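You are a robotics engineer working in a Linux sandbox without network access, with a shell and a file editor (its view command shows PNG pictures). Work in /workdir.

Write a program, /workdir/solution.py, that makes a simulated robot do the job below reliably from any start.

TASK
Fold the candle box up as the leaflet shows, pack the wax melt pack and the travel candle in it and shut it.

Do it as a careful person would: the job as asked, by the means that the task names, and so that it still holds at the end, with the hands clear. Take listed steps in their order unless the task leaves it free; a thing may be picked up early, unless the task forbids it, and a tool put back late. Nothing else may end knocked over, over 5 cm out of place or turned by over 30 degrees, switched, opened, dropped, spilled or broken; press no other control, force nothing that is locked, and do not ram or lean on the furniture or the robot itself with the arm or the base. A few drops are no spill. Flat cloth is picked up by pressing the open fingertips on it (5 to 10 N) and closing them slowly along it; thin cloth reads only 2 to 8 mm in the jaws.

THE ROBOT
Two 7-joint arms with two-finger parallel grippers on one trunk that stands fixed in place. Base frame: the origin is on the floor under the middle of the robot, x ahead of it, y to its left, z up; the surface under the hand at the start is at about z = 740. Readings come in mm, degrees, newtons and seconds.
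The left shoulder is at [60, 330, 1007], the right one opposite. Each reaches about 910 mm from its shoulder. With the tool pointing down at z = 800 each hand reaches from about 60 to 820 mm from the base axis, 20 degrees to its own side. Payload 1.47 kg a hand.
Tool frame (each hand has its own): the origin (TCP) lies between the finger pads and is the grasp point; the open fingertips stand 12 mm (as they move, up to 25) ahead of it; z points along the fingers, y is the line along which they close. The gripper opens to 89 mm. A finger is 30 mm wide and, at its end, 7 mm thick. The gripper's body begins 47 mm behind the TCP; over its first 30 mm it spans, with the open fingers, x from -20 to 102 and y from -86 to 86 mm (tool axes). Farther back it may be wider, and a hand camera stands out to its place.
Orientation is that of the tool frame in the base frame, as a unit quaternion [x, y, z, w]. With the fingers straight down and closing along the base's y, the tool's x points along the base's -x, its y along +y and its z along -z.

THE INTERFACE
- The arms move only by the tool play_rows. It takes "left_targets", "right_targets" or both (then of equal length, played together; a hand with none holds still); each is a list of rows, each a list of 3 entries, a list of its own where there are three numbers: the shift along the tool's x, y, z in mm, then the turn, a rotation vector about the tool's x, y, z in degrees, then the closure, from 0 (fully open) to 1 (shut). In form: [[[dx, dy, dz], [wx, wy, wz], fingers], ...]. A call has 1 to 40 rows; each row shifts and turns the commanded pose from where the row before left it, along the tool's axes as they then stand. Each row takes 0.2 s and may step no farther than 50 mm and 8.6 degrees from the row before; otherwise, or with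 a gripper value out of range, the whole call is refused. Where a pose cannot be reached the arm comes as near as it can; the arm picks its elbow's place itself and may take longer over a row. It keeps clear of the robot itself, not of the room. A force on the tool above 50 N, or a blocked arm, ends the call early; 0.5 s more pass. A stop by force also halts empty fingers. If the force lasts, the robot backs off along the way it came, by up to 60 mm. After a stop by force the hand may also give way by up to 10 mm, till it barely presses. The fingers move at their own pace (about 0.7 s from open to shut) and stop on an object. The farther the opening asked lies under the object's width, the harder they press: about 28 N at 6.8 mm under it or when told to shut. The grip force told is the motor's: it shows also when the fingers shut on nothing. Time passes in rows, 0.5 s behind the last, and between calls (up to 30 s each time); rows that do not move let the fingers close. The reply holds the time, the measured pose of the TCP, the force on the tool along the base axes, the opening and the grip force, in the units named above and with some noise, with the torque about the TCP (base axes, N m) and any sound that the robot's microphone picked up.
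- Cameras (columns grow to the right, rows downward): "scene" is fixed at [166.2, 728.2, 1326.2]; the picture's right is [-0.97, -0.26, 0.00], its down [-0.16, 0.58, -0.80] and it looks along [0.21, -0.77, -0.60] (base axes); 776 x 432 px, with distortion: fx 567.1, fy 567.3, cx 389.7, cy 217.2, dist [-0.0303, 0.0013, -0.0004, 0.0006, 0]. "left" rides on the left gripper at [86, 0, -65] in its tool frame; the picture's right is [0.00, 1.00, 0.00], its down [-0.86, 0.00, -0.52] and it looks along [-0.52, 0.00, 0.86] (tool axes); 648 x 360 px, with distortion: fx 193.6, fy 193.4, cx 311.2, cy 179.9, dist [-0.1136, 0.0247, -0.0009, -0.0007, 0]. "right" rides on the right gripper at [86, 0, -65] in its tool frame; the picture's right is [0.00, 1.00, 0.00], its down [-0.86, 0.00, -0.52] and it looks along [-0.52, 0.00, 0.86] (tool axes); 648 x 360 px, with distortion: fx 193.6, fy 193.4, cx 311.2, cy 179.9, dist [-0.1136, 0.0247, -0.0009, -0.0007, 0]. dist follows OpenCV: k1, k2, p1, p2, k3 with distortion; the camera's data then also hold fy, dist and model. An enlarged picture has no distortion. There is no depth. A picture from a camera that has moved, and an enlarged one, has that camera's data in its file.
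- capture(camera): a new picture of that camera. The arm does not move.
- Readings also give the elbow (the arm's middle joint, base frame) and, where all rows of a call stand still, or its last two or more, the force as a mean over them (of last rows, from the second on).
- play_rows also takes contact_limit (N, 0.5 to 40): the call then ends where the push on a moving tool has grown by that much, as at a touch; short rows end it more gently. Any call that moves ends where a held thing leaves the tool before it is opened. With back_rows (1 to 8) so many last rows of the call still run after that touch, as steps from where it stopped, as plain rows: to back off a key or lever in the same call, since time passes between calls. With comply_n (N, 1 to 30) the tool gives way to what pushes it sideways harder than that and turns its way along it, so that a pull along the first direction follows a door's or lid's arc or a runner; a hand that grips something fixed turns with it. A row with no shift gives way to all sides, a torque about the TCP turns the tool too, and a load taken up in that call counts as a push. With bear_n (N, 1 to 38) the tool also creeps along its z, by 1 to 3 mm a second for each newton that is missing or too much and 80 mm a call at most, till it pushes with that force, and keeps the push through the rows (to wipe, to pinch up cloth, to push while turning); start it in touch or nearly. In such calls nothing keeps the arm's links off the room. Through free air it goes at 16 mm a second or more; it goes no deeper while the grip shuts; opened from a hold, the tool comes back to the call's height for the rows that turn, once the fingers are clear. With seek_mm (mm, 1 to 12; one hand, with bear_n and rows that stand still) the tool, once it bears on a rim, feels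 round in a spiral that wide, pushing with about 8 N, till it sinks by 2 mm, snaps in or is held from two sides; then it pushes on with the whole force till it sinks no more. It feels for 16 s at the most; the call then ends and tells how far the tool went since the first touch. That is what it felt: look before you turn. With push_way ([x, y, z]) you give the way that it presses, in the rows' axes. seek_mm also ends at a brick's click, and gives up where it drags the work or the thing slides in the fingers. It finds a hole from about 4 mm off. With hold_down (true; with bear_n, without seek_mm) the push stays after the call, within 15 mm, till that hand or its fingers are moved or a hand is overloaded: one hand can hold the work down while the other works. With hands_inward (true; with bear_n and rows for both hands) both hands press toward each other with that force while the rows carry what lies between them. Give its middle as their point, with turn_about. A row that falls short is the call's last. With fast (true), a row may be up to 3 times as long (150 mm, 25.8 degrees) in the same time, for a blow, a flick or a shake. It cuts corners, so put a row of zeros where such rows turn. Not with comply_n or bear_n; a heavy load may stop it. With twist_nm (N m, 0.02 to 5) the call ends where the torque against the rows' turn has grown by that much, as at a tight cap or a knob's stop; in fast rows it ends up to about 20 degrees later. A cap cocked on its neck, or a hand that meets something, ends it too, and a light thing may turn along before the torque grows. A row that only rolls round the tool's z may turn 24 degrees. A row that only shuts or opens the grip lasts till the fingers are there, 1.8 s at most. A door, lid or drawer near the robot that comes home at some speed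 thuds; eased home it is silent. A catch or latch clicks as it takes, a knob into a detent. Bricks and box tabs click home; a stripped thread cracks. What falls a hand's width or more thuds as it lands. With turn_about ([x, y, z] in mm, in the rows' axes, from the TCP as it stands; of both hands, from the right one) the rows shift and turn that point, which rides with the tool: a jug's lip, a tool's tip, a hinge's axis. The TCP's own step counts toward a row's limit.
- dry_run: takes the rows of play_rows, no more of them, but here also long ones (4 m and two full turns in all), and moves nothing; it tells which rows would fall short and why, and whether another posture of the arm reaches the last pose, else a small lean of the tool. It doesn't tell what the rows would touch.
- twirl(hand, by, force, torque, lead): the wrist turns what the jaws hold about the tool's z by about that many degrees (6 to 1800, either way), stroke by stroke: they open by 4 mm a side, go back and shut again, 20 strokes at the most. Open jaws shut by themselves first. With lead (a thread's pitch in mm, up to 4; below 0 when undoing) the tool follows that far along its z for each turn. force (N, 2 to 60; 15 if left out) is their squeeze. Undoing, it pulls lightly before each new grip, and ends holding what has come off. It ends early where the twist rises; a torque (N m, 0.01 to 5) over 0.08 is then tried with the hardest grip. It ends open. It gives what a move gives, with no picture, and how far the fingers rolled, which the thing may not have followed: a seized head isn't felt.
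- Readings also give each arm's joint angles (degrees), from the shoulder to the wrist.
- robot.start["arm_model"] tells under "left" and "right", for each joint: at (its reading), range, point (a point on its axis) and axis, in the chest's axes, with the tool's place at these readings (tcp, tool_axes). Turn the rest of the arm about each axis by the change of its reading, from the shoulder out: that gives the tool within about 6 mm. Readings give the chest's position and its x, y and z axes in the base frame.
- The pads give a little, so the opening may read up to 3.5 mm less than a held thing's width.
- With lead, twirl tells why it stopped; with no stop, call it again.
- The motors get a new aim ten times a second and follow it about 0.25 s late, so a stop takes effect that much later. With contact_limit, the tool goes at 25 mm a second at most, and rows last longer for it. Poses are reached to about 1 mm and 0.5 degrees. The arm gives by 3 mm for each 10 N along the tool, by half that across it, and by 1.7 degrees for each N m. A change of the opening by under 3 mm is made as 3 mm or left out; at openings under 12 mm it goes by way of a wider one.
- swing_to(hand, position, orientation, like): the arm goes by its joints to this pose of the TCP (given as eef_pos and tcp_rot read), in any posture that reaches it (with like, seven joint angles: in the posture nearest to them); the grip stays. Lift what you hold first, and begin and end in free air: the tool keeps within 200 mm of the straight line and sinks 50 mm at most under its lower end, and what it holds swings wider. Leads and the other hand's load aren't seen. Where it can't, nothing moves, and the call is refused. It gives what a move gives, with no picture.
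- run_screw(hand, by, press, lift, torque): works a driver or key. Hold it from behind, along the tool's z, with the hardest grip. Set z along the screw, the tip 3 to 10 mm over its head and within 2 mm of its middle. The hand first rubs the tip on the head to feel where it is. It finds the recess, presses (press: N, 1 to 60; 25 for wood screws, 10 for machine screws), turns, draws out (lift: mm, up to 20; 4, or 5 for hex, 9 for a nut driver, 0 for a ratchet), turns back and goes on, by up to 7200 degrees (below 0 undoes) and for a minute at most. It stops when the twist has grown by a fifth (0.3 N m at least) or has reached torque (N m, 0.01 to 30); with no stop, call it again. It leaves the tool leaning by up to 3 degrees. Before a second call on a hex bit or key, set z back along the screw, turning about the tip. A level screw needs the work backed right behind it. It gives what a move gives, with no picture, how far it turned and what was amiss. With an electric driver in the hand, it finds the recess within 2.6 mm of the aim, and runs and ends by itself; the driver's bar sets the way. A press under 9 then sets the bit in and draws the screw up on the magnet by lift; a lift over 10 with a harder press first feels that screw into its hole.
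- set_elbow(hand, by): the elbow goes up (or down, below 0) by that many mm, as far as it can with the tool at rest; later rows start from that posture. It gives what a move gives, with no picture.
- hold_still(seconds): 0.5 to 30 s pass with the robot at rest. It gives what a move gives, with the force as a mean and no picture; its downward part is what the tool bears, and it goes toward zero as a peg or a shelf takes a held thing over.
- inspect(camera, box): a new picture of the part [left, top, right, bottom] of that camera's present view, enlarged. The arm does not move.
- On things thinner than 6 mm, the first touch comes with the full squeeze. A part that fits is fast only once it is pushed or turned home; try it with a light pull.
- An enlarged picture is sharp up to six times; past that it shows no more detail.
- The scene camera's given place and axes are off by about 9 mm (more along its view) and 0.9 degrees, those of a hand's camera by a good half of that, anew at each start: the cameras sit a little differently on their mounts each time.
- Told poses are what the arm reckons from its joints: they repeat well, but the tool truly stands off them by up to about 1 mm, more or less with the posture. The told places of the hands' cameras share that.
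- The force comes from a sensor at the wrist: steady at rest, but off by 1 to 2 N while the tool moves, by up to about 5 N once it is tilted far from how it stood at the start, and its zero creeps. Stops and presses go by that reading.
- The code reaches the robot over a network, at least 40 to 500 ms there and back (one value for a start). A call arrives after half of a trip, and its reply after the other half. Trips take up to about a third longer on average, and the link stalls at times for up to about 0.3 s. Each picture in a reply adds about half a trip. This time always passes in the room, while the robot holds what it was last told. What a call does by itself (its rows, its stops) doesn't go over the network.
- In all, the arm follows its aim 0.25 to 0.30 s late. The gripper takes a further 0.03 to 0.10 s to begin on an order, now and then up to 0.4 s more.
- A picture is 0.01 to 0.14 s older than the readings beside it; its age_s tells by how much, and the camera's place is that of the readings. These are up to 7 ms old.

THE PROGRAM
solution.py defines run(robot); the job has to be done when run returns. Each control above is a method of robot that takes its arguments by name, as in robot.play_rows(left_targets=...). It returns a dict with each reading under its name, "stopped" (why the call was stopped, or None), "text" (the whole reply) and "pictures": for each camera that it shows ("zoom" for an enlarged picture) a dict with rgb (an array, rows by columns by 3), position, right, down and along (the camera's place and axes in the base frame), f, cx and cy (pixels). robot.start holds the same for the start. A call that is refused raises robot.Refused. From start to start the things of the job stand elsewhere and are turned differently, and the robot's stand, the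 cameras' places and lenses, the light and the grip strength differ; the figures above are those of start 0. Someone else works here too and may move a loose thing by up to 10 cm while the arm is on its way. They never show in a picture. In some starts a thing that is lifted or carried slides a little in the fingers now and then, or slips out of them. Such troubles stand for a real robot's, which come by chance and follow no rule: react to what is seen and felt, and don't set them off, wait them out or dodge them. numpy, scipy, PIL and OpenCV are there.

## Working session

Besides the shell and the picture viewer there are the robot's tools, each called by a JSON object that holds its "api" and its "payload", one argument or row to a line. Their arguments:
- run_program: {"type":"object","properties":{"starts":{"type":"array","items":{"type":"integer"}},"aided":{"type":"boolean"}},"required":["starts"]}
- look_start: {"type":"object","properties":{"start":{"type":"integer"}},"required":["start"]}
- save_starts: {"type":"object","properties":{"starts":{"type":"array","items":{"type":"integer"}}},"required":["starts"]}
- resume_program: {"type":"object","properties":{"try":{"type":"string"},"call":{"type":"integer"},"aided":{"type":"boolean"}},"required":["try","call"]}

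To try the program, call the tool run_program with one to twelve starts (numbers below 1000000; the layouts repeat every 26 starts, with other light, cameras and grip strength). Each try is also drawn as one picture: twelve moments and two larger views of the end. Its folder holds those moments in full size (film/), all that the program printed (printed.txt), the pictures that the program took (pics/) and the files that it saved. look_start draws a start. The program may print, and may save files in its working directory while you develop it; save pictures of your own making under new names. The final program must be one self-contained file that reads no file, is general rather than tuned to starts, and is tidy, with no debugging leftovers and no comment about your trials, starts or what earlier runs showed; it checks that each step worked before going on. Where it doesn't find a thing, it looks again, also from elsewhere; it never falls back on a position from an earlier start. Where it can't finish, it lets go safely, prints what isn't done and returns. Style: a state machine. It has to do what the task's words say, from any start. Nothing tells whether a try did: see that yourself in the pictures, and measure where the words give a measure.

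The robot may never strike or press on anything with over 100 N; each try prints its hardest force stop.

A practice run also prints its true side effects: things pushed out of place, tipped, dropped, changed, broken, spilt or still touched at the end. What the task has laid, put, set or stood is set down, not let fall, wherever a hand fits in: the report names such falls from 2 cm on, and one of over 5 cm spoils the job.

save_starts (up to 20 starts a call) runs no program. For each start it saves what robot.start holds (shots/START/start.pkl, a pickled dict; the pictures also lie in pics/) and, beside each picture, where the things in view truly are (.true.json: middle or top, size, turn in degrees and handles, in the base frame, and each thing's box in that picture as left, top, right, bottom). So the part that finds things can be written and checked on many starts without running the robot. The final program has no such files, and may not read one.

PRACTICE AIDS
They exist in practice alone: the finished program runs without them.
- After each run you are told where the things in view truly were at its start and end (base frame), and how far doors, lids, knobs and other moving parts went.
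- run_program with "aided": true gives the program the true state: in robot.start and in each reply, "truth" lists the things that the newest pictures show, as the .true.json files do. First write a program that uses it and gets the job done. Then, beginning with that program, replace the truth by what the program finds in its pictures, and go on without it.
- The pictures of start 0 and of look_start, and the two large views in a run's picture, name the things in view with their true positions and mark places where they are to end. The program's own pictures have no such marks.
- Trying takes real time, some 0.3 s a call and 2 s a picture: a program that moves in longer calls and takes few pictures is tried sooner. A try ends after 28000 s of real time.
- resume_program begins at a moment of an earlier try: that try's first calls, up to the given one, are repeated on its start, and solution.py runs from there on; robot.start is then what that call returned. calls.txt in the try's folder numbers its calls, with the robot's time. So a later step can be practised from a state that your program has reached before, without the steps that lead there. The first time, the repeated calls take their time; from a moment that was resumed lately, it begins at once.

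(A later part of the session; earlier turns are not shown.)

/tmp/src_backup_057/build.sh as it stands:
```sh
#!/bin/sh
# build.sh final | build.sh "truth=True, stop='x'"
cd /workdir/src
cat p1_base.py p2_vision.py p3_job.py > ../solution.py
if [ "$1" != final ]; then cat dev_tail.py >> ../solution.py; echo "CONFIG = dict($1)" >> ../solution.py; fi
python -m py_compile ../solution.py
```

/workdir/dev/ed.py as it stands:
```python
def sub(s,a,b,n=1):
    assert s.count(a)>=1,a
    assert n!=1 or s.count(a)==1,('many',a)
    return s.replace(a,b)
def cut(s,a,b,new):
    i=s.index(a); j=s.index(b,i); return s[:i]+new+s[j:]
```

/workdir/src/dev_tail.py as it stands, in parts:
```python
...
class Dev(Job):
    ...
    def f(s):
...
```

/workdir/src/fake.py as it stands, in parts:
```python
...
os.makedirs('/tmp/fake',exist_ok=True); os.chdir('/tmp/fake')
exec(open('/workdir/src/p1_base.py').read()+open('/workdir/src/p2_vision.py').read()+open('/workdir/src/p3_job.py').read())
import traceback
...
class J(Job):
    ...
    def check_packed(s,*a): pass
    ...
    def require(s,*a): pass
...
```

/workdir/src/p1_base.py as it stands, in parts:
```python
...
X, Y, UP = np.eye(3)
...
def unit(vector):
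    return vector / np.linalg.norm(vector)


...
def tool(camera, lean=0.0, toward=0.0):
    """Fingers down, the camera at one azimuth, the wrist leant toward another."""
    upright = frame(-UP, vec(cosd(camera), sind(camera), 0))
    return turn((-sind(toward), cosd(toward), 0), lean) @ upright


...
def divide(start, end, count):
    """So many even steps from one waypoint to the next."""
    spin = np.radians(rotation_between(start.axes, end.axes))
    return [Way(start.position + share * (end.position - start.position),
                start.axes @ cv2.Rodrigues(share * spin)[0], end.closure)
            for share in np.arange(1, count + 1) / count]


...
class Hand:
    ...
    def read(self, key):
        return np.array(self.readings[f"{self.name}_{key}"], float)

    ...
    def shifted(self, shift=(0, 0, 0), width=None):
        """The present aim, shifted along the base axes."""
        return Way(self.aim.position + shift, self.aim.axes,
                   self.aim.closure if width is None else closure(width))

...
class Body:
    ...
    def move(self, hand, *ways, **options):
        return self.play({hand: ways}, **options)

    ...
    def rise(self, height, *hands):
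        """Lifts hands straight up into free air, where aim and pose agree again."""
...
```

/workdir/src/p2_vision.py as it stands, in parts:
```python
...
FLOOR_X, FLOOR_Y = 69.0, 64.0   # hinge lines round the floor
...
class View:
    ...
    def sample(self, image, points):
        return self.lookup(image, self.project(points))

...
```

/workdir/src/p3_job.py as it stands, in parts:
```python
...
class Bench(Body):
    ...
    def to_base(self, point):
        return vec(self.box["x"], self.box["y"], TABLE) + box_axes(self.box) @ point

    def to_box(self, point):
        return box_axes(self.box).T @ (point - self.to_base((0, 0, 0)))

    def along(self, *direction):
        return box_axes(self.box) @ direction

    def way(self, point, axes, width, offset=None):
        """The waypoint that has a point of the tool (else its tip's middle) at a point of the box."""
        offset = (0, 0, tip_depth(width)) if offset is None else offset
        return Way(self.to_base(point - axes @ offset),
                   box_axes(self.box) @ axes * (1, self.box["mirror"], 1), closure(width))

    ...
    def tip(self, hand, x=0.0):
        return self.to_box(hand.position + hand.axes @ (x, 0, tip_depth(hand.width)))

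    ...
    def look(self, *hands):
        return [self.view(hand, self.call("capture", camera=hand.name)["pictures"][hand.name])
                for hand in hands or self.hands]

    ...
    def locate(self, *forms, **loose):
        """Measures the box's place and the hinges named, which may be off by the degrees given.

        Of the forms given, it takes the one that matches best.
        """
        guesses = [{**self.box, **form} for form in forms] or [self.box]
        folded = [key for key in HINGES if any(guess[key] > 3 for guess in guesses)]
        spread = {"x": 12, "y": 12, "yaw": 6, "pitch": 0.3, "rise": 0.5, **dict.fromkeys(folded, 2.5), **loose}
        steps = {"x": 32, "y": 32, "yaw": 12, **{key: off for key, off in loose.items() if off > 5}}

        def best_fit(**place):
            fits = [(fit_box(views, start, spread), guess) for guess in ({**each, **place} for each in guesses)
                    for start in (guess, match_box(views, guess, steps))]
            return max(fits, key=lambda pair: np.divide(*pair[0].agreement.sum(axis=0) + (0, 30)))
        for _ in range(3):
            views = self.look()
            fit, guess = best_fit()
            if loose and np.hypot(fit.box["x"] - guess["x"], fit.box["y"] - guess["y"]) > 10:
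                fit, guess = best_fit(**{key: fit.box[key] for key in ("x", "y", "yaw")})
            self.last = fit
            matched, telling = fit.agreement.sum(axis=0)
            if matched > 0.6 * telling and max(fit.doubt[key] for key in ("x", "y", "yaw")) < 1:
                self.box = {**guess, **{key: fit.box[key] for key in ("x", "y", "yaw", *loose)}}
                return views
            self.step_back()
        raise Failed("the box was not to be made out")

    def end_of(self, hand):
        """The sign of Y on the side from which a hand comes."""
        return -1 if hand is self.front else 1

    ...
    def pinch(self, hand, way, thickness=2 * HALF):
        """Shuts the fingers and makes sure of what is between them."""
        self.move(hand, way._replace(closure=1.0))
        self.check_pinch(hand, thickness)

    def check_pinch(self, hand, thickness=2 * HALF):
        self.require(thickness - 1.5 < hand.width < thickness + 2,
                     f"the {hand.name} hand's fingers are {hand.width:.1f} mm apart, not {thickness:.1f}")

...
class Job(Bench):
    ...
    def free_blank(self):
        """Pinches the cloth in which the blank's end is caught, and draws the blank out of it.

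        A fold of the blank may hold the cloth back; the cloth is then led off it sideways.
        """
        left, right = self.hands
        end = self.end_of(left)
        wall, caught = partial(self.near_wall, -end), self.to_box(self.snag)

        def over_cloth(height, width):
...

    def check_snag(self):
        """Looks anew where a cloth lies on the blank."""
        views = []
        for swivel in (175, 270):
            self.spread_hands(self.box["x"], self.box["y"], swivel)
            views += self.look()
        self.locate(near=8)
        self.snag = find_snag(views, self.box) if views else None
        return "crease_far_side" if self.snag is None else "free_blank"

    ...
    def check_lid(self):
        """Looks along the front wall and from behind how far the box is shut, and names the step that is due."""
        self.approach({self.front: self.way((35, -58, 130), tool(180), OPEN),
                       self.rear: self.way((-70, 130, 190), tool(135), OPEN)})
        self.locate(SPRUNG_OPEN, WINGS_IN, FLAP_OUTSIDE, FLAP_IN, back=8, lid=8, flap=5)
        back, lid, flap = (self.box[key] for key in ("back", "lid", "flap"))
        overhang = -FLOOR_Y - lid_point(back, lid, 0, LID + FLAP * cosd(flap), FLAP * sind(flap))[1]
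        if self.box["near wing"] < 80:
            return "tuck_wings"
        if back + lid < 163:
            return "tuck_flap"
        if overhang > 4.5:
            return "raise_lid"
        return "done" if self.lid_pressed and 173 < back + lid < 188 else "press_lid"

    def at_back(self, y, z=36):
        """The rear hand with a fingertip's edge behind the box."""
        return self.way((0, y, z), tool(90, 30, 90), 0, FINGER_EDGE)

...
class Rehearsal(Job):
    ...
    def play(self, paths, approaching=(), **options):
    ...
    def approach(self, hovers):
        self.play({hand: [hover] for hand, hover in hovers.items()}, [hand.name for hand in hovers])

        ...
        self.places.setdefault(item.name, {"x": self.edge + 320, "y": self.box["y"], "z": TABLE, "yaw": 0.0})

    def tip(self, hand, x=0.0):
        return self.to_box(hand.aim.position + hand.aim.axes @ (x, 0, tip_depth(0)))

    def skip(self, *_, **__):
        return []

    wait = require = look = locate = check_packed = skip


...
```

```bash
cd /workdir; cat src/dev_tail.py | cut -c1-260; ls runs | tail -60 | tr '\n' ' '
```

```text
# ============================================================================ DEV HARNESS
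import pickle, time, os, traceback
np.set_printoptions(precision=1, suppress=True, linewidth=250)
SHORT = {'left side':'LS','right side':'RS','left front ear':'LFE','right front ear':'RFE','left back ear':'LBE','right back ear':'RBE','front wall':'FW','wall top':'WT','inner wall':'IW','back wall':'BW','lid':'LID','left lid wing':'LW','right lid wing':'RW',
def hinge_of(name, m):
    near, far = ('right', 'left') if m > 0 else ('left', 'right')
    n = name.replace(near, 'near').replace(far, 'far').replace(' side', '').replace('lid wing', 'wing').replace('lid flap', 'flap')
    return {'front wall': 'front', 'wall top': 'top', 'inner wall': 'inner', 'back wall': 'back'}.get(n, n)
class Dev(Job):
    TRUTH = False; STOP = None
    def __init__(s, robot):
        s.lines = []; s.n = 0; s.truth = {}; s.shown = {}; s.state = '-'; s.t0 = time.time(); s.shots = []; s.nlook = 0
        for t in robot.start.get('truth') or []: s.truth[t['name']] = t
        Job.__init__(s, robot)
    def log(s, *a):
        s.lines.append(re.sub(r'\. ', ' ', re.sub(r'\[ +', '[', re.sub(r' +', ' ', ' '.join(str(x) for x in a)))).replace('.]', ']'))
        open('log.txt', 'w').write('\n'.join(s.lines) + '\n')
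    def call(s, control, **k):
        s.n += 1
        q0 = s.readings.get(str(k.get('hand')) + '_joint angles')
        try: r = Job.call(s, control, **k)
        except Failed as e: s.log('#%d' % s.n, control, 'REFUSED', e); s.n -= 1; raise
        s.cur = {t['name']: t for t in r.get('truth') or []}; s.truth.update(s.cur)
        if control == 'capture':
            s.shots.append({a: b for a, b in s.readings.items() if a not in ('pictures', 'arm_model')} | {'picture': r['pictures'][k['camera']], 'camera': k['camera']})
            return r
        out = []
        for name, v in s.cur.items():
            if 'now' in v and name[11:] in SHORT:
                key = SHORT[name[11:]]
                if abs(v['now'] - s.shown.get(key, 0)) >= 1.5: out.append('%s=%.0f' % (key, v['now'])); s.shown[key] = v['now']
        fs = bs = ''
        for name in ('yellow t-shirt', 'towel', 'box leaflet', 'wax melt pack', 'travel candle'):
            if name in s.cur:
                c = vec(*s.cur[name]['centre'])
                if np.abs(c - s.shown.setdefault('_' + name, c)).max() > 3: out.append('%s%s' % (name[-6:], c.round().astype(int))); s.shown['_' + name] = c
        tee = s.cur.get('yellow t-shirt')
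        if tee and 'own_corners' in tee:
            c = np.array(tee['own_corners'], float); c0 = s.shown.setdefault('_c0', c); d = np.linalg.norm(c - c0, axis=1)
            if np.abs(d - s.shown.setdefault('_cd', d)).max() > 5: out.append('tee%s' % d.round().astype(int)); s.shown['_cd'] = d
        if 'mirror' in s.box:
            b = s.cur.get('candle box')
            if b:
                v = np.r_[s.to_box(vec(*b['centre'])) - (0, 0, 1.3), (b['yaw'] - s.box['yaw'] + 180) % 360 - 180, b['tilt']]
                if np.abs(v).max() > 1.6: bs = 'box%s' % v.round().astype(int)
            for h in (s.front, s.rear):
                if np.linalg.norm(h.force) > 1.5: fs += ' %s%s@%s' % ('F' if h is s.front else 'K', s.push(h), s.tip(h).round().astype(int))
                if 1 < h.width < 12 or (h.width > 12 and h.read('gripper_force') > 3): fs += ' w%.1f' % h.width
        for h in s.hands:
            mg = np.minimum(h.joints - h.chain.low, h.chain.high - h.joints)
            if (mg.min() < 8 or abs(h.joints[5]) < 15) and (h.name + '_targets' in k): fs += ' %sq%s' % (h.name[0], h.joints.round().astype(int))
        extra = [l[:130] for l in r['text'].split('\n') if any(w in l for w in ('leant', 'sound', 'heard', 'click', 'short', 'stopped', 'itself'))]
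        h = s.right
        if control != 'hold_still' and ('right_targets' in k or k.get('hand') == 'right'):
            _, _, P, A = h.chain.forward(h.joints); m = -P[3, 1] + 85 * abs(A[3, 1]) + 55 - h.chain.side_room
            if m > 15 or any('leant' in e for e in extra): extra.append('WALL+%.0f %s' % (m, h.joints.round()))
        if control == 'swing_to' and (r['stopped'] or np.abs(vec(*k['like']) - r[k['hand'] + '_joint angles']).max() > 12): extra.append('%s -> %s at %s' % (q0, vec(*k['like']), r[k['hand'] + '_joint angles']))
        who = ''.join('F' if h is s.front else 'K' for h in s.hands if h.name + '_targets' in k or k.get('hand') == h.name)
        what = {'play_rows': 'bear' if 'bear_n' in k else '', 'hold_still': 'wait', 'swing_to': 'swing'}[control]
        line = [f for f in traceback.extract_stack() if f.name in STATES or f.name in ('fold_side', 'fold_ears', 'pack', 'lift_far_edge', 'let_go')]
        s.log('#%d t%.0f' % (s.n, r['t']), 'L%d' % line[-1].lineno if line else '', who + what, fs, ' '.join(out), bs, '; '.join(extra))
        return r
    def true_box(s):
        t = s.truth; c = t.get('candle box')
        if not c: return None
        b = dict(s.box); m = b.get('mirror', 1)
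        for name, v in t.items():
            if 'now' in v and name[11:] in SHORT: b[hinge_of(name[11:], m)] = v['now']
        yaw, o = c['yaw'], vec(*c['centre'][:2]); P, Q = [(0, 0)], [o]
        L = {'left side': (-69, 0), 'right side': (69, 0), 'front wall': (0, -64), 'back wall': (0, 64)}
        if abs(b['back']) < 4 and abs(b['lid']) < 4: L.update({'lid': (0, 103), 'lid flap': (0, 221)})
        for k, p in L.items():
            if 'candle box ' + k in s.fresh: P.append(p); Q.append(s.fresh['candle box ' + k]['pivot'][:2])
        b['rise'] = 0.
        if s.state == 'crease_near_side' and c['tilt'] > 0:
            b['rise'] = float(np.degrees(np.arcsin((c['centre'][2] - 741.3) / 69))); b['near'] = 0.
        P, Q = np.array(P, float), np.array(Q, float); P[:, 0] = m * 69 + (P[:, 0] - m * 69) * cosd(b['rise'])
        if len(P) >= 4:
            H = (P - P.mean(0)).T @ (Q - Q.mean(0)); yaw = np.degrees(np.arctan2(H[0, 1] - H[1, 0], H[0, 0] + H[1, 1]))
        o = Q.mean(0) - turn(UP, yaw)[:2, :2] @ P.mean(0)
        b.update(x=o[0], y=o[1], yaw=yaw); return b
    def look(s, *hands):
        s.shots = []; before = dict(s.box); views = Job.look(s, *hands); s.fresh = {}
        for shot in s.shots: s.fresh.update({t['name']: t for t in shot.get('truth') or []})
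        s.nlook += 1
        pickle.dump(dict(shots=s.shots, state=s.state, box=before, loose=getattr(s, 'loose', None), forms=list(getattr(s, 'forms', ())), true=s.true_box(), truth=s.truth, call=s.n,
                         cams={h.name: (c.error.copy(), c.white) for h, c in s.cameras.items()}), open('look_%03d.pkl' % s.nlook, 'wb'))
        return views
    def compare(s, tag, keys=()):
        t = s.true_box()
        if t is None: return s.log(tag, vec(s.box['x'], s.box['y'], s.box['yaw']), {k: round(s.box[k]) for k in keys})
        d = box_axes(s.box).T @ (s.box['x'] - t['x'], s.box['y'] - t['y'], 0)
        s.log(tag, vec(d[0], d[1], (s.box['yaw'] - t['yaw'] + 180) % 360 - 180), ' '.join('%s %.0f/%.0f' % (k, s.box[k], t[k]) for k in keys))
    def locate(s, *forms, **loose):
        s.loose = loose; s.forms = forms
        if not s.TRUTH:
            try: views = Job.locate(s, *forms, **loose)
            except Failed: s.log('  loc%d %.2f' % (s.nlook, np.divide(*s.last.agreement.sum(0)))); raise
            finally: s.loose = None
            s.compare('  loc%d %.2f' % (s.nlook, np.divide(*s.last.agreement.sum(0))), [*loose, *(k for k in ('near wing', 'flap', 'inner') if forms and k in forms[0])]); return views
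        prior = dict(s.box); s.step_back, keep = (lambda: (_ for _ in ()).throw(Failed('unsure'))), s.step_back
        got = []; s.look = lambda *h: got.append(Dev.look(s, *h)) or got[-1]
        try: Job.locate(s, *forms, **loose); s.compare('  shadow%d' % s.nlook, loose)
        except Failed: s.log('  shadow%d unsure' % s.nlook)
        del s.look, s.step_back; s.loose = None
        t = s.true_box(); s.box = prior; s.box.update({k: t[k] for k in ('x', 'y', 'yaw', *loose, *(forms[0] if forms else ()))})
        return got[-1]
    def calibrate(s, views):
        ok = Job.calibrate(s, views); s.compare('calib %s' % ok); s.log(*(c.error for c in s.cameras.values()))
        tp = pickle.load(open('/workdir/dev/trueposes.pkl', 'rb')); s.layout = min(range(26), key=lambda n: np.linalg.norm(np.subtract(tp[n][0][:2], (s.box['x'], s.box['y']))) + abs((tp[n][1] - s.box['yaw'] + 180) % 360 - 180)); s.log('layout', s.layout); retu
    def seek(s, item, *hands):
        Job.seek(s, item, *hands); p = s.places[item.name]; t = s.truth.get(item.name)
        if t: s.log('  seek', item.name, vec(p['x'] - t['centre'][0], p['y'] - t['centre'][1], (p['yaw'] - t['yaw'] + 90) % 180 - 90))
    def save(s):
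        pickle.dump(dict(box=s.box, items=s.places, packed=s.packed, edge=s.edge, snag=s.snag, cloths=s.cloths, region=s.region, room=s.right.chain.side_room, model={k: s.robot.start.get(k) for k in ('arm_model',)},
                         cams={h.name: (c.error, c.white) for h, c in s.cameras.items()}, joints={h.name: h.joints for h in s.hands}, aims={h.name: tuple(h.aim) for h in s.hands}, state=s.state, n=s.n, truth=s.truth, shown=s.shown), open('state_%03d.pkl' % s.n
    def restore(s, d):
        s.box, s.edge, s.cloths, s.region, s.right.chain.side_room, s.n = d['box'], d['edge'], d.get('cloths') or (d['middle'] - 262, d['middle'] + 262), d['region'], d['room'], d['n']
        s.box.setdefault('pitch', 0.); s.snag = d.get('snag')
        s.places, s.packed = d['items'], d.get('packed', {'pack_candle': [WAX.name], 'tuck_wings': [WAX.name, CANDLE.name]}.get(d['state'], []))
        s.front, s.rear = s.hands[::s.box['mirror']]; s.truth = d['truth'] | s.truth; s.shown = d['shown']; s.saved = d['cams']
        for h in s.hands: h.aim = Way(*d['aims'][h.name])
    def view(s, hand, picture):
        if hand not in s.cameras and hasattr(s, 'saved'):
            c = s.cameras[hand] = Camera(picture); c.error, c.white = s.saved[hand.name]
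        return Job.view(s, hand, picture)
STATES = [k for k, f in vars(Job).items() if callable(f) and f.__code__.co_argcount == 1 and k not in ('run', 'packing_step', 'free_place', 'in_the_way')]
def wrap(name):
    def f(s):
        if s.STOP == name: s.log('STOP'); s.state = name; s.save(); return 'done'
        s.state = name; s.log('==', name, '#%d t%.0f real%.0f' % (s.n, s.readings['t'], time.time() - s.t0), '' if s.snag is None else s.snag); s.save()
        fault = CONFIG.get('inject', {}).get(getattr(s, 'layout', None))
        if fault == 'flap_out' and name == 'tuck_flap' and not hasattr(s, 'faulted'):
            s.faulted = True; at = lambda z: s.way((0, -33, z), tool(180), 0); s.script = []
            s.move(s.front, at(130), at(95)); s.move(s.front, at(52), step=4); s.wait(5); s.rise(130, s.front); return 'check_lid'
        try: return getattr(Job, name)(s)
        except Failed as e: s.log('FAILED', e); raise
    return f
for _k in STATES: setattr(Dev, _k, wrap(_k))
def run(robot):
    Dev.TRUTH, Dev.STOP, Dev.TRIES = CONFIG.get('truth', False), CONFIG.get('stop'), CONFIG.get('tries', 3)
    state = 'survey'
    if 'resume' in CONFIG:
        d = pickle.load(open(CONFIG['resume'], 'rb')); robot.start.update(d['model']); state = CONFIG.get('state', d['state'])
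    s = Dev(robot); s.log('wall clock', time.strftime('%H:%M:%S', time.gmtime()))
    if 'resume' in CONFIG: s.restore(d)
    try: s.run(state)
    except Exception: s.log(traceback.format_exc()); raise
    finally: s.log('end real%.0f' % (time.time() - s.t0), time.strftime('%H:%M:%S', time.gmtime()), 'edge', s.edge, s.cloths, {k: round(v) for k, v in s.shown.items() if k[0] != '_'})
063_start45 063_start48 063_start50 064_start45 065_start28 065_start29 065_start30 065_start31 065_start32 065_start35 065_start41 065_start44 065_start45 065_start47 065_start49 065_start51 067_start103 067_start106 067_start108 067_start129 067_start132 067_start134 067_start155 067_start54 067_start56 067_start77 067_start80 067_start82 068_start28 068_start29 068_start30 068_start31 068_start41 068_start51 069_start52 069_start53 069_start54 069_start56 069_start59 069_start60 069_start62 069_start63 069_start64 069_start65 069_start72 069_start77 070_start103 070_start54 070_start56 070_start77 070_start80 070_start82 071_start103 071_start54 071_start56 071_start77 071_start78 071_start80 071_start82 071_start86 
```

```bash
cd /workdir; cp src/p3_job.py dev/p3_before_072.py; cat > /tmp/e.py <<'EOF'
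exec(open('/workdir/dev/ed.py').read())
s=open('/workdir/src/p3_job.py').read()
s=sub(s,"            self.last = fit\n","")
s=sub(s,"""                self.box = {**guess, **{key: fit.box[key] for key in ("x", "y", "yaw", *loose)}}
                return views
""","""                self.box = {**guess, **{key: fit.box[key] for key in ("x", "y", "yaw", *loose)}}
                return
""")
s=cut(s,'''        """Pinches the cloth in which the blank's end is caught''','''    def check_snag(self):''','''        """Pinches the cloth in which the blank's end is caught, and draws the blank out of it."""
        left, right = self.hands
        end = self.end_of(left)
        wall, caught = partial(self.near_wall, -end), self.to_box(self.snag)

        def over_cloth(height, width):
            return self.way(caught + height * UP, tool(90 * end, 12, 90 * end), width)

        def slide_blank(way, **options):
            before = right.position
            reply = self.move(right, way, **options)
            self.box["x"], self.box["y"] = (self.to_base((0, 0, 0)) + right.position - before)[:2]
            return reply["stopped"]
        self.approach({left: over_cloth(120, 60), right: wall(100, 30)})
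        self.locate()
        caught = self.to_box(self.snag)
        self.move(left, over_cloth(45, 60))
        self.move(left, over_cloth(5, 60), contact_limit=6, step=4)
        height = self.tip(left)[2]
        self.move(left, *(over_cloth(height - sink, width) for sink, width in enumerate(np.linspace(48, 0, 4))))
        self.move(left, over_cloth(height + 10, 0), step=2)
        self.require(left.width > 1, "the cloth is not in the fingers")
        self.locate()
        self.move(right, *(wall(z, 30) for z in (100, 70, 45, 30, 14)))
        self.pinch(right, right.aim)
        grip, line = right.aim, self.along(*unit(caught - (FLOOR_X, 0, 0)))
        held = slide_blank(right.shifted(self.snag - 115 * line - self.to_base(caught)), contact_limit=11, step=5)
        self.check_pinch(right)
        if held:
            slide_blank(grip, step=10)
        self.play({left: [left.shifted(width=50)] * 2, right: [right.shifted(width=30)] * 2})
        self.rise(130, left, right)
        self.require(not held, "the cloth did not come off the blank")
        return "crease_far_side"

''')
s=cut(s,'''        back, lid, flap = (self.box[key] for key in ("back", "lid", "flap"))
        overhang''','''    def at_back(self''','''        swing = self.box["back"] + self.box["lid"]
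        if self.box["near wing"] < 80:
            return "tuck_wings"
        if swing < 163:
            return "tuck_flap"
        if self.flap_hangs_out():
            return "raise_lid"
        return "done" if self.lid_pressed and 173 < swing < 203 else "press_lid"

    def flap_hangs_out(self):
        """Looks from above whether there is card just before the front wall."""
        view, = self.look(self.front)
        strip = np.array([[self.to_base((x, -71, 40)) for x in range(-35, 36, 5)]])
        return view.sample(view.card, strip).mean() > 0.5

''')
s=sub(s,"wait = require = look = locate = check_packed = skip","wait = require = look = locate = check_packed = flap_hangs_out = skip")
open('/workdir/src/p3_job.py','w').write(s)
s=open('/workdir/src/dev_tail.py').read()
s=sub(s,"class Dev(Job):\n","""_fit_box = fit_box; FITS = []
def fit_box(*a, **k):
    FITS.append(_fit_box(*a, **k)); return FITS[-1]
class Dev(Job):
    last = property(lambda s: max(FITS, key=lambda f: np.divide(*f.agreement.sum(axis=0) + (0, 30))))
""")
s=sub(s,"s.loose = loose; s.forms = forms\n","s.loose = loose; s.forms = forms; FITS.clear()\n")
open('/workdir/src/dev_tail.py','w').write(s)
EOF
python /tmp/e.py; grep -n "locate(" src/p3_job.py | grep -v "^\S* *self.locate(" ; cat dev/ev.py | head -20; cat src/fake.py | cut -c1-200 | head -70
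```

```text
64:    def locate(self, *forms, **loose):
"evaluate locate on saved looks: ev.py run..."
import sys; sys.path.insert(0,'/workdir/dev')
from lv import *
from multiprocessing import Pool
class B(Bench):
    def __init__(s,d): s.box=dict(d['box']); s.d=d
    def look(s): return s.d['views']
    def step_back(s): raise Failed('')
def one(a):
    run,n=a; d=load(run,n)
    if d['loose'] is None or d['true'] is None: return
    b=B(d); t=d['true']; t0=time.time()
    try: b.locate(*d.get('forms',()),**d['loose']); ok='ok '
    except Failed: ok='BAD'
    f=b.last; e=box_axes(t).T@(f.box['x']-t['x'],f.box['y']-t['y'],0); e[2]=(f.box['yaw']-t['yaw']+180)%360-180
    return run,n,d['state'],ok,e,f.agreement,[f.doubt[k] for k in('x','y','yaw')],{k:(round(f.box[k]),round(t[k])) for k in d['loose']},time.time()-t0
if __name__=='__main__':
    q='-q' in sys.argv
    jobs=[(os.path.basename(os.path.dirname(f)),int(f[-7:-4])) for r in sys.argv[1:] if r!='-q' for f in sorted(glob.glob(f'/workdir/runs/{r}*/look_*.pkl'))]
    R=[r for r in Pool(2).map(one,jobs) if r]; E={}
"kinematic-only robot: checks reach, strain and code paths for the layouts"
import sys,pickle,json,glob,os
os.makedirs('/tmp/fake',exist_ok=True); os.chdir('/tmp/fake')
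exec(open('/workdir/src/p1_base.py').read()+open('/workdir/src/p2_vision.py').read()+open('/workdir/src/p3_job.py').read())
import traceback
OFF=len((open('/workdir/src/p1_base.py').read()+open('/workdir/src/p2_vision.py').read()).split('\n'))-1
np.set_printoptions(precision=0,suppress=True,linewidth=200)
tp=pickle.load(open('/workdir/dev/trueposes.pkl','rb'))
EDGE=[200,250,250,300,300,250,300,200,300,250,250,250,200,200,300,300,350,350,250,200,300,300,300,250,350,250]
class Fake:
    class Refused(Exception): pass
    def __init__(s,n):
        s.start=pickle.load(open(f'/workdir/shots/{n}/start.pkl','rb')); s.ch={h:Chain(s.start,h) for h in('left','right')}
        s.q={h:np.array(s.start[h+'_joint angles']) for h in s.ch}; s.w={h:88.8 for h in s.ch}; s.t=0; s.cmd={h:s.ch[h].forward(s.q[h])[:2] for h in s.ch}; s.rec=[]; s.bad=[]
    def reply(s,text=''):
        r=dict(stopped=None,text=text+'click',t=s.t)
        for h in s.ch:
            p,R,_,_=s.ch[h].forward(s.q[h]); r[h+'_eef_pos']=p; r[h+'_tcp_rot']=Rotation.from_matrix(R).as_quat(); r[h+'_joint angles']=s.q[h]; r[h+'_grip_width']=s.w[h]; r[h+'_contact_force']=[0,0,0]
        return r
    def where(s):
        st=traceback.extract_stack(); f=[f for f in st if f.name in ST][-1]; g=[f for f in st if f.name in ST or f.name in ('fold_side','fold_ears','pack','lift_far_edge')][-1]; return f.name,g.lineno
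    def play_rows(s,**k):
        w=s.where(); n=max(len(k.get(h+'_targets',[])) for h in s.ch); assert n<=40
        for i in range(n):
            for h in s.ch:
                if h+'_targets' not in k: continue
                d,r,g=k[h+'_targets'][i]
                assert np.linalg.norm(d)<=50 and (np.linalg.norm(r)<=8.6 or np.linalg.norm(r[:2])<.02 and np.linalg.norm(d)<.02),(d,r)
                p,R=s.cmd[h]; s.cmd[h]=(p+R@d,R@Rotation.from_rotvec(r,degrees=True).as_matrix()); s.w[h]=88.8*(1-g)
                q=s.ch[h].solve(Way(*s.cmd[h],0),s.q[h])
                if q is None: s.bad.append((*w,h))
                else: s.q[h]=q
            s.rec.append((*w,s.q['left'].copy(),s.q['right'].copy(),s.w['left'],s.w['right']))
        s.t+=.2*n+.8; return s.reply()
    def hold_still(s,seconds): s.t+=seconds+.3; return s.reply()
    def swing_to(s,hand,position,orientation,like):
        w=s.where(); q0=s.q[hand]
        for t in np.linspace(0,1,12)[1:]:
            s.q[hand]=q0+t*(np.array(like)-q0); s.rec.append((w[0],-w[1],s.q['left'].copy(),s.q['right'].copy(),s.w['left'],s.w['right']))
        s.q[hand]=np.array(like); s.cmd[hand]=(np.array(position),Rotation.from_quat(orientation).as_matrix()); s.t+=7; s.sw.append([f for f in traceback.extract_stack() if f.name in ST][-1].name+hand
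ST=[k for k,f in vars(Job).items() if callable(f) and f.__code__.co_argcount==1 and k not in('packing_step','free_place','in_the_way')]
import time
class J(Job):
    TRIES=2
    def __getattribute__(s,k): return (lambda:'done') if k==os.environ.get('STOP') else object.__getattribute__(s,k)
    def locate(s,*f,**k):
        if f:
            s.nc=getattr(s,'nc',0)+1; s.box.update([WALL_LOCKED,FLAP_OUTSIDE,WINGS_IN,{**FLAP_IN,'lid':85},{**FLAP_IN,'lid':92}][s.nc-1])
        return []
    def check_packed(s,*a): pass
    def look_for_snag(s): s.snag=None
    def look(s,*h): return []
    def require(s,*a): pass
    def push(s,h): return vec(0,0,-50)
    def feel(s,hand,way_at,depth,*a): s.move(hand,way_at(depth)); return depth
    def seek(s,*a): pass
    def survey(s):
        c,yaw=tp[s.n]; s.box.update(x=c[0],y=c[1],yaw=yaw); m=s.box['mirror']=1 if cosd(yaw)<0 else -1
        for sw in(175,270): s.spread_hands(c[0],c[1],sw)
        s.front,s.rear=s.hands[::m]; T={}
        for f in glob.glob(f'/workdir/shots/{s.n}/pics/*.true.json'):
            j=json.load(open(f))
            for t in (j if isinstance(j,list) else j.get('things',j.get('truth',[]))): T[t['name']]=t
        ry={0:86,17:86,22:86,11:36,20:36,9:T['wax melt pack']['centre'][1]+160}.get(s.n) or T['yellow t-shirt']['centre'][1]-350; mid=ry-24
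        s.right.chain.side_room=s.robot.ch['right'].side_room=509-mid; s.edge=EDGE[s.n]; s.middle=mid; s.cloths=(mid-278,mid+272)
        for it in(WAX,CANDLE): t=T[it.name]; s.places[it.name]=dict(x=t['centre'][0],y=t['centre'][1],z=740,yaw=t['yaw'])
        SN={2:(-35,211),25:(-69,211),4:(37,229),15:(55,-145),5:(-45,-145),3:(0,-140)}
        if s.n in SN: s.snag=s.to_base((*SN[s.n],0))
        elif s.n in(1,12,23): s.snag=vec(s.edge+136,mid+286,740)
        f=os.environ.get('FROM')
```

```bash
cd /workdir; cat src/p1_base.py
```

```text
"""Folds the candle box, packs the wax melt pack and the travel candle in it and shuts it.

The job is a state machine (class Job). Every state looks first, acts, and checks what it did.
Motions are written in the box frame: origin in the middle of the box floor on the table,
+Y toward the lid, +X toward the side that is nearer to the robot, z up. The "front" hand works
at the front wall, the "rear" hand at the lid. Lengths are in mm, angles in degrees, forces in N.
"""
import copy
import re
from collections import Counter, namedtuple
from contextlib import suppress
from functools import partial
from itertools import product, takewhile

import cv2
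import numpy as np
from scipy.spatial.transform import Rotation

TABLE = 740.0
X, Y, UP = np.eye(3)


class Failed(Exception):
    """A step did not work."""


# ---------------------------------------------------------------------------- geometry

def vec(*values):
    return np.array(values, float)


def sind(angle):
    return np.sin(np.radians(angle))


def cosd(angle):
    return np.cos(np.radians(angle))


def turn(axis, angle):
    """The rotation about a unit axis."""
    return cv2.Rodrigues(np.radians(angle) * np.asarray(axis, float))[0]


def rotation_between(start, end):
    """The rotation vector that takes one frame to another, in the first one's axes."""
    return Rotation.from_matrix(start.T @ end).as_rotvec(degrees=True)


def unit(vector):
    return vector / np.linalg.norm(vector)


def frame(z, x):
    z = unit(z)
    x = unit(x - z * (x @ z))
    return np.column_stack([x, np.cross(z, x), z])


def cuboid(low, high):
    return np.array(list(product(*zip(low, high))), float)


# ---------------------------------------------------------------------------- arms and grippers

OPEN = 88.8
PAD_HALF_WIDTH = 15.0
PAD_THICKNESS = 6.5
GRIPPER_SOLIDS = [cuboid((-24, -56, z - 28), (36, 56, z)) for z in range(-44, -200, -28)] + [
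    cuboid((30, -22, -104), (114, 22, -60)), cuboid((-58, -22, -124), (-24, 22, -76))]
# Balls round the gripper (x, y, z in the tool frame and radius) and the arm's radius, with some room.
GRIPPER_BALLS = np.array([(0, 0, -230, 55), (0, 0, -180, 50), (-38, 0, -100, 32), (60, 0, -82, 28), (93, 0, -82, 30),
                          *((0, side * y, z, radius) for side in (1, -1) for y, z, radius in
                            ((22, -130, 40), (22, -75, 40), (62, -42, 26), (30, 0, 28)))], float)
ARM_RADIUS = 70.0
MAST = vec(-95, 0)      # the post between the robot's arms

Way = namedtuple("Way", "position axes closure")


def tool(camera, lean=0.0, toward=0.0):
    """Fingers down, the camera at one azimuth, the wrist leant toward another."""
    upright = frame(-UP, vec(cosd(camera), sind(camera), 0))
    return turn((-sind(toward), cosd(toward), 0), lean) @ upright


def tip_depth(width):
    """How far the fingertips stand ahead of the TCP at this opening."""
    return np.sqrt(55.0 ** 2 - (width / 2 - 8.9) ** 2) - 29.8


FINGER_EDGE = (-PAD_HALF_WIDTH, 0, tip_depth(0))    # the shut fingertips' edge away from the camera


def closure(width):
    return float(np.clip(1 - width / OPEN, 0, 1))


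def divide(start, end, count):
    """So many even steps from one waypoint to the next."""
    spin = np.radians(rotation_between(start.axes, end.axes))
    return [Way(start.position + share * (end.position - start.position),
                start.axes @ cv2.Rodrigues(share * spin)[0], end.closure)
            for share in np.arange(1, count + 1) / count]


def steps_needed(start, end, step):
    shift = np.linalg.norm(end.position - start.position)
    spin = rotation_between(start.axes, end.axes)
    most = 23.0 if shift < 0.01 and np.linalg.norm(spin[:2]) < 0.01 else 8.0
    return int(np.ceil(max(shift / step, np.linalg.norm(spin) / most, 0.5) - 1e-6))


def gripper_balls(position, axes):
    return np.c_[position + GRIPPER_BALLS[:, :3] @ axes.T, GRIPPER_BALLS[:, 3]]


def crowding(balls, others):
    """Grows as two sets of balls overlap; each is given moment by moment, or once if it is at rest."""
    if balls.ndim == others.ndim == 3:
        balls, others = balls[:len(others)], others[:len(balls)]
    ours, theirs = balls[..., :, None, :], others[..., None, :, :]
    overlap = ours[..., 3] + theirs[..., 3] - np.linalg.norm(ours[..., :3] - theirs[..., :3], axis=-1)
    return (np.maximum(0, overlap.max(axis=(0, 2))) ** 2).sum() / 120


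class Chain:
    """An arm's kinematics, for choosing postures that later rows can follow."""

    def __init__(self, start, name):
        model = start["arm_model"][name]
        chest, axes = np.array(start["chest position"]), np.array(start["chest axes"]).T
        self.outward = 1 if name == "left" else -1
        self.home = np.array(model["at"])
        self.low, self.high = np.array(model["range"]).T
        self.points = np.array(model["point"]) @ axes.T + chest
        self.axes = np.array(model["axis"]) @ axes.T
        self.axes /= np.linalg.norm(self.axes, axis=1, keepdims=True)
        self.tcp = axes @ model["tcp"] + chest
        self.tool = Rotation.from_matrix(axes @ np.array(model["tool_axes"]).T).as_matrix()
        self.side_room = np.inf if name == "left" else 450.0

    def forward(self, joints):
        """The tool's position and axes, and each joint's point and axis."""
        spin, shift = np.eye(3), np.zeros(3)
        points, axes = np.empty((7, 3)), np.empty((7, 3))
        for i, angle in enumerate(joints - self.home):
            points[i], axes[i] = spin @ self.points[i] + shift, spin @ self.axes[i]
            spin = spin @ turn(self.axes[i], angle)
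            shift = points[i] - spin @ self.points[i]
        return spin @ self.tcp + shift, spin @ self.tool, points, axes

    @staticmethod
    def jacobian(position, points, axes):
        return np.vstack([np.cross(axes, position - points).T / 300, axes.T])

    def solve(self, way, joints):
        """The joints at a waypoint, found by the least motion from these; None if out of reach."""
        for _ in range(30):
            position, axes, points, joint_axes = self.forward(joints)
            spin = axes @ cv2.Rodrigues(axes.T @ way.axes)[0].ravel()
            error = np.concatenate([(way.position - position) / 300, spin])
            size = np.linalg.norm(error)
            if size < 1e-3:
                return joints
            jacobian = self.jacobian(position, points, joint_axes)
            damped = jacobian @ jacobian.T + 1e-4 * np.eye(6)
            change = jacobian.T @ np.linalg.solve(damped, error * min(1, 0.3 / size))
            joints = joints + np.degrees(change)
        return None

    @staticmethod
    def skeleton(points, axes):
        """Points along the arm, from the middle of the upper arm to the wrist."""
        elbow, wrist = points[3], points[5]
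        bend = wrist - axes[4] * (axes[4] @ (wrist - elbow))
        return np.vstack([(points[1] + elbow) / 2, elbow, np.linspace(bend, wrist, 8)])

    def strains(self, joints):
        """Penalties for an arm far out or near the mast, a low elbow, singular postures and joint limits."""
        position, tool_axes, points, axes = self.forward(joints)
        elbow, wrist, flange = self.outward * vec(points[3], points[5], position - 280 * tool_axes[:, 2])[:, 1]
        beyond = max(elbow + 85 * abs(axes[3, 1]), wrist + 15, flange) + 55 - self.side_room
        gap = np.linalg.norm(self.skeleton(points, axes)[:, :2] - MAST, axis=1).min()
        ease = np.linalg.svd(self.jacobian(position, points, axes), compute_uv=False)[-1]
        margin = np.delete(np.minimum(joints - self.low, self.high - joints), 3).min()
        shortfalls = (beyond, 115 - gap, 1250 - points[3, 2], 0.35 - ease, 30 - abs(joints[5]), 30 - margin)
        return ((np.maximum(0, shortfalls) / (17, 8, 60, 0.055, 9, 13)) ** (4, 2, 2, 2, 2, 4)) * (5, 1, 1, 1, 1, 2)

    def swing_strain(self, path):
        """Grows as a swing takes the arm near things, or the tool down or off the straight line."""
        places = np.array([self.forward(joints)[0] for joints in path])
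        astray = np.linalg.norm(places - np.linspace(places[0], places[-1], len(path)), axis=1).max()
        sunk = places[[0, -1], 2].min() - places[:, 2].min()
        return max(self.strains(joints)[:2].sum() for joints in path) + (astray / 110) ** 4 + (sunk / 25) ** 4

    def balls(self, joints):
        """Balls round the arm and the gripper."""
        position, axes, points, joint_axes = self.forward(joints)
        arm = self.skeleton(points, joint_axes)
        return np.vstack([np.c_[arm, np.full(len(arm), ARM_RADIUS)], gripper_balls(position, axes)])

    def follow(self, joints, ways):
        """The joints at each waypoint when rows lead through them, and the worst strain on the way."""
        worst, here, path = self.strains(joints), ways[0], []
        for way in ways:
            count = steps_needed(here, way, 20.0)
            if count > 1:
                for row in divide(here, way, (count + 2) // 3):
                    reached = self.solve(row, joints)
                    joints = joints if reached is None else reached
                    worst = np.maximum(worst, 500 if reached is None else self.strains(joints))
                here = way
            path.append(joints)
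        return path, worst.sum()

    def postures(self, way):
        """Some easy postures at a waypoint that differ in the elbow's place or the wrist's roll.

        None has the upper arm upright, as a swing may then end with the shoulder turned any way.
        """
        offset = way.position - self.points[0]
        bearing = -self.outward * np.degrees(np.arctan2(offset[1], offset[0]))
        found = []
        for swivel, tilt, roll in product((0, -35, 35, -70, 70), (-15, 15, -45, 45), (-110, 110)):
            joints = self.solve(way, vec(bearing + swivel, tilt, -swivel, 120, 0, 60, roll))
            if joints is not None:
                joints = (joints + 180) % 360 - 180
                if (self.strains(joints).sum() < 50 and np.all((self.low < joints) & (joints < self.high))
                        and abs(joints[1]) > 8 and all(np.abs(joints - other).max() > 10 for other in found)):
                    found.append(joints)
        return found


# How an arm may follow waypoints: by rows alone, or after a swing into a posture. transit holds its
# balls on the way to the first waypoint, limbs the arm's balls at each of them.
Course = namedtuple("Course", "swing cost transit limbs")
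Swing = namedtuple("Swing", "start end posture")


class Hand:
    """One hand: its readings and its last waypoint (aim)."""

    def __init__(self, name, readings):
        self.name, self.readings = name, readings
        self.chain = Chain(readings, name)
        self.aim = Way(self.position, self.axes, closure(self.width))

    def read(self, key):
        return np.array(self.readings[f"{self.name}_{key}"], float)

    position = property(lambda self: self.read("eef_pos"))
    axes = property(lambda self: Rotation.from_quat(self.read("tcp_rot")).as_matrix())
    force = property(lambda self: self.read("contact_force"))
    width = property(lambda self: float(self.read("grip_width")))
    joints = property(lambda self: self.read("joint angles"))

    def aim_where_it_is(self):
        self.aim = Way(self.position, self.axes, self.aim.closure)

    def shifted(self, shift=(0, 0, 0), width=None):
        """The present aim, shifted along the base axes."""
        return Way(self.aim.position + shift, self.aim.axes,
                   self.aim.closure if width is None else closure(width))

    def aloft(self, way, other, room=200):
        """A waypoint near this one with room for a swing, also from the other hand's position."""
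        x, y, z = way.position + 60 * UP
        if np.hypot(x - other[0], y - other[1]) < room:
            y = other[1] + room * self.chain.outward
        return Way(vec(min(x, 560), y, max(z, TABLE + 210)), way.axes, self.aim.closure)

    def courses(self, ways, other=None):
        """The courses for following waypoints; with the other hand's position, also those with a swing."""
        chain = self.chain

        def rows(joints, start, end, count):
            return chain.follow(joints, [start, *divide(start, end, count)])
        options = [(None, *rows(self.joints, self.aim, ways[0], 9))]
        if other is not None:
            for room in (200, 120, 0):
                start = self.aloft(self.aim, other, room)
                rising, at_first = rows(self.joints, self.aim, start, 3)
                if at_first < 20:
                    break
            for end in (self.aloft(ways[0], other), start._replace(axes=ways[0].axes)):
                for posture in chain.postures(end):
                    swinging = np.linspace(rising[-1], posture, 10)
                    sinking, at_last = rows(posture, end, ways[0], 4)
                    effort = 5 + np.abs(posture - rising[-1]).sum() / 300 + chain.swing_strain(swinging)
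                    options.append((Swing(start, end, posture), [*rising, *swinging, *sinking],
                                    at_first + at_last / 2 + effort))
        found = []
        for swing, transit, cost in options:
            path, strain = chain.follow(transit[-1], ways)
            found.append(Course(swing, strain + cost / (1 if swing else 2), np.array([*map(chain.balls, transit[1:])]),
                                np.array([chain.balls(at)[:-len(GRIPPER_BALLS)] for at in path])))
        return found

    def solids(self):
        """Convex hulls of the gripper's body and the forearm, which may hide things."""
        position, axes = self.position, self.axes
        links = [*self.chain.forward(self.joints)[2][3:6], position - 230 * axes[:, 2]]
        block = cuboid((-48,) * 3, (48,) * 3)
        return ([position + solid @ axes.T for solid in GRIPPER_SOLIDS]
                + [point + block for a, b in zip(links, links[1:]) for point in np.linspace(a, b, 5)])


# One step of a rehearsed state: each hand's waypoint, and the hands that approach theirs in it.
Moment = namedtuple("Moment", "ways approaching")


class Body:
    """Moves both hands through waypoints given in the base frame."""

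    def __init__(self, robot):
        self.robot = robot
        self.readings = dict(robot.start)
        self.left, self.right = self.hands = [Hand(n, self.readings) for n in ("left", "right")]
        self.script = []

    def call(self, control, **arguments):
        try:
            reply = getattr(self.robot, control)(**arguments)
        except self.robot.Refused as refusal:
            raise Failed(f"{control} was refused: {refusal}") from None
        self.readings.update(reply)
        return reply

    def require(self, fine, trouble):
        if not fine:
            raise Failed(trouble)

    def wait(self, seconds):
        self.call("hold_still", seconds=seconds)

    def move(self, hand, *ways, **options):
        return self.play({hand: ways}, **options)

    def play(self, paths, step=35.0, **options):
        """Plays equally long lists of waypoints together; returns the last reply."""
        hands, legs = list(paths), list(zip(*paths.values()))
        for _ in range(12):
            rows, last = [], [hand.aim for hand in hands]
            for leg in legs:
                count = max(steps_needed(a, b, step) for a, b in zip(last, leg))
                rows += zip(*(divide(a, b, count) for a, b in zip(last, leg)))
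                last = leg
            reply = self.play_rows(hands, rows[:40], options)
            stop, done = reply["stopped"], 40
            if stop and "left the tool" in stop:
                row = re.search(r"row (\d+)", stop)
                done = int(row.group(1)) - 1 if row else 0
            elif stop and "as was asked" in stop:
                return reply
            elif stop:
                raise Failed(stop)
            legs = rows[done:]
            if not legs:
                return reply
        raise Failed("the move was interrupted again and again")

    def play_rows(self, hands, rows, options):
        targets = {}
        for hand, ways in zip(hands, zip(*rows)):
            targets[hand.name + "_targets"] = [
                [(a.axes.T @ (b.position - a.position)).tolist(),
                 rotation_between(a.axes, b.axes).tolist(), b.closure]
                for a, b in zip((hand.aim, *ways), ways)]
        reply = self.call("play_rows", **targets, **options)
        misses = re.findall(r"short by ([\d.]+) mm and ([\d.]+) degrees", reply["text"])
        for hand, way in zip(hands, rows[-1]):
            hand.aim = way
            if reply["stopped"] or misses:
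                hand.aim_where_it_is()
            elif "bear_n" in options:
                hand.aim = way._replace(position=hand.position)
        if any(float(mm) > 4 or float(degrees) > 4 for mm, degrees in misses):
            raise Failed("a pose was out of reach")
        return reply

    def bear(self, hand, force, direction, seconds=2.0, stay=False, shift=(0, 0, 0)):
        """Pushes along a direction of the base frame; with stay, till the hand is next moved."""
        if force > 15 and -hand.force @ direction < 4:
            self.bear(hand, 8, direction, 1.0, stay)
        way = hand.aim.axes.T @ unit(direction)
        keep = {"hold_down": True} if stay else {}
        return self.move(hand, *[hand.shifted(shift)] * round(seconds / 0.2), step=3, bear_n=force,
                         push_way=way.tolist(), **keep)

    def rise(self, height, *hands):
        """Lifts hands straight up into free air, where aim and pose agree again."""
        self.play({hand: [hand.shifted(UP * max(0, TABLE + height - hand.aim.position[2]))] * 2
                   for hand in hands})
        for hand in hands:
            if (np.linalg.norm(hand.position - hand.aim.position) > 1.5
                    or np.linalg.norm(rotation_between(hand.axes, hand.aim.axes)) > 1):
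                hand.aim_where_it_is()

    def approach(self, hovers):
        """Takes hands to waypoints in free air, the farther one first, in postures fit for what is to follow."""
        ahead = self.moments_ahead(hovers)
        waiting = sorted(hovers, key=lambda hand: hovers[hand].position[0])
        while waiting:
            hand = waiting.pop()
            courses = self.best_courses(hand, ahead, bool(waiting))
            for other in waiting:
                self.give_way(other, courses[0].transit)
            self.take_course(hand, hovers[hand], courses)

    def other(self, hand):
        return self.right if hand is self.left else self.left

    def moments_ahead(self, hovers):
        """What the script expects from this approach on."""
        while self.script and not self.script[0].approaching:
            self.script.pop(0)
        self.script = self.script[1:]
        return [Moment({hand.name: hovers.get(hand, hand.aim) for hand in self.hands}, ()), *self.script]

    def courses_ahead(self, hand, other, ahead, may_swing):
        """A hand's courses up to its next approach, past the other hand's gripper."""
        ahead = list(takewhile(lambda moment: hand.name not in moment.approaching, ahead))
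        gripper = np.array([gripper_balls(*moment.ways[other.name][:2]) for moment in ahead])
        return [course._replace(cost=course.cost + crowding(course.limbs, gripper))
                for course in hand.courses([moment.ways[hand.name] for moment in ahead],
                                           other.position if may_swing else None)]

    def best_courses(self, hand, ahead, other_is_free):
        """A hand's courses that suit what lies ahead of both arms; best first."""
        other = self.other(hand)
        standing = other.chain.balls(other.joints)
        for may_swing in (False, True):
            theirs = self.courses_ahead(other, hand, ahead, may_swing and other_is_free)
            ours = self.courses_ahead(hand, other, ahead, may_swing)
            costs = [our.cost + (0 if other_is_free else crowding(our.transit, standing))
                     + min(their.cost + crowding(our.limbs, their.limbs) for their in theirs) for our in ours]
            if costs[0] < 12:
                break
        return [ours[i]._replace(cost=costs[i]) for i in np.argsort(costs)]

    def give_way(self, hand, transit):
        """Moves a hand toward its own side till its arm is clear of the other's transit."""
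        ways = [hand.shifted(distance * hand.chain.outward * Y) for distance in range(0, 301, 50)]
        for way, joints in zip(ways, hand.chain.follow(hand.joints, ways)[0]):
            if crowding(transit, hand.chain.balls(joints)) < 2:
                break
        if way is not ways[0]:
            courses = hand.courses([way], self.other(hand).position)
            self.take_course(hand, way, sorted(courses, key=lambda course: course.cost + crowding(
                transit, course.transit[-1]) + crowding(course.transit, transit[0])))

    def take_course(self, hand, way, courses):
        """Goes to a waypoint by the first of these courses for which the robot finds a way."""
        for course in courses:
            self.require(course.cost < courses[0].cost + 100, f"the {hand.name} arm found no safe way")
            if course.swing is None or self.swing(hand, *course.swing):
                break
        self.move(hand, way, step=45.0)

    def swing(self, hand, start, end, posture):
        """Goes by rows to one waypoint and by the joints to another; tells whether the robot would."""
        if hand.aim is not start:
            self.move(hand, start, step=45.0)
            hand.aim = start
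        try:
            self.call("swing_to", hand=hand.name, position=end.position.tolist(), like=posture.tolist(),
                      orientation=Rotation.from_matrix(end.axes).as_quat().tolist())
        except Failed:
            return False
        hand.aim = end
        self.require(np.linalg.norm(hand.position - end.position) < 5 and np.abs(hand.joints - posture).max() < 40,
                     "the arm did not reach its posture")
        return True
```

```bash
cd /workdir; python - <<'EOF'
exec(open('/workdir/dev/ed.py').read())
s=open('src/fake.py').read()
s=sub(s,"    def check_packed(s,*a): pass\n","    def check_packed(s,*a): pass\n    def flap_hangs_out(s): return s.nc==2\n")
open('src/fake.py','w').write(s)
s=open('dev/ev.py').read()
s=sub(s,"class B(Bench):\n","""_fb=fit_box; FITS=[]
import lv
def _rec(*a,**k): FITS.append(_fb(*a,**k)); return FITS[-1]
lv.fit_box=_rec
class B(Bench):
    last=property(lambda s:max(FITS[-8:],key=lambda f:np.divide(*f.agreement.sum(axis=0)+(0,30))))
""")
s=sub(s,"b=B(d); t=d['true']; t0","FITS.clear(); b=B(d); t=d['true']; t0")
open('dev/ev.py','w').write(s)
EOF
time python src/fake.py 8 5 2>&1 | tail -12 | cut -c1-250; sh src/build.sh final; python -m pyflakes solution.py 2>/dev/null; awk 'length>120' solution.py | wc -l; wc solution.py
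```

```text
The box is folded, packed and shut.
The box is folded, packed and shut.
2
 1792 10256 88342 solution.py
real	0m54.925s
user	0m54.840s
sys	0m0.162s
```

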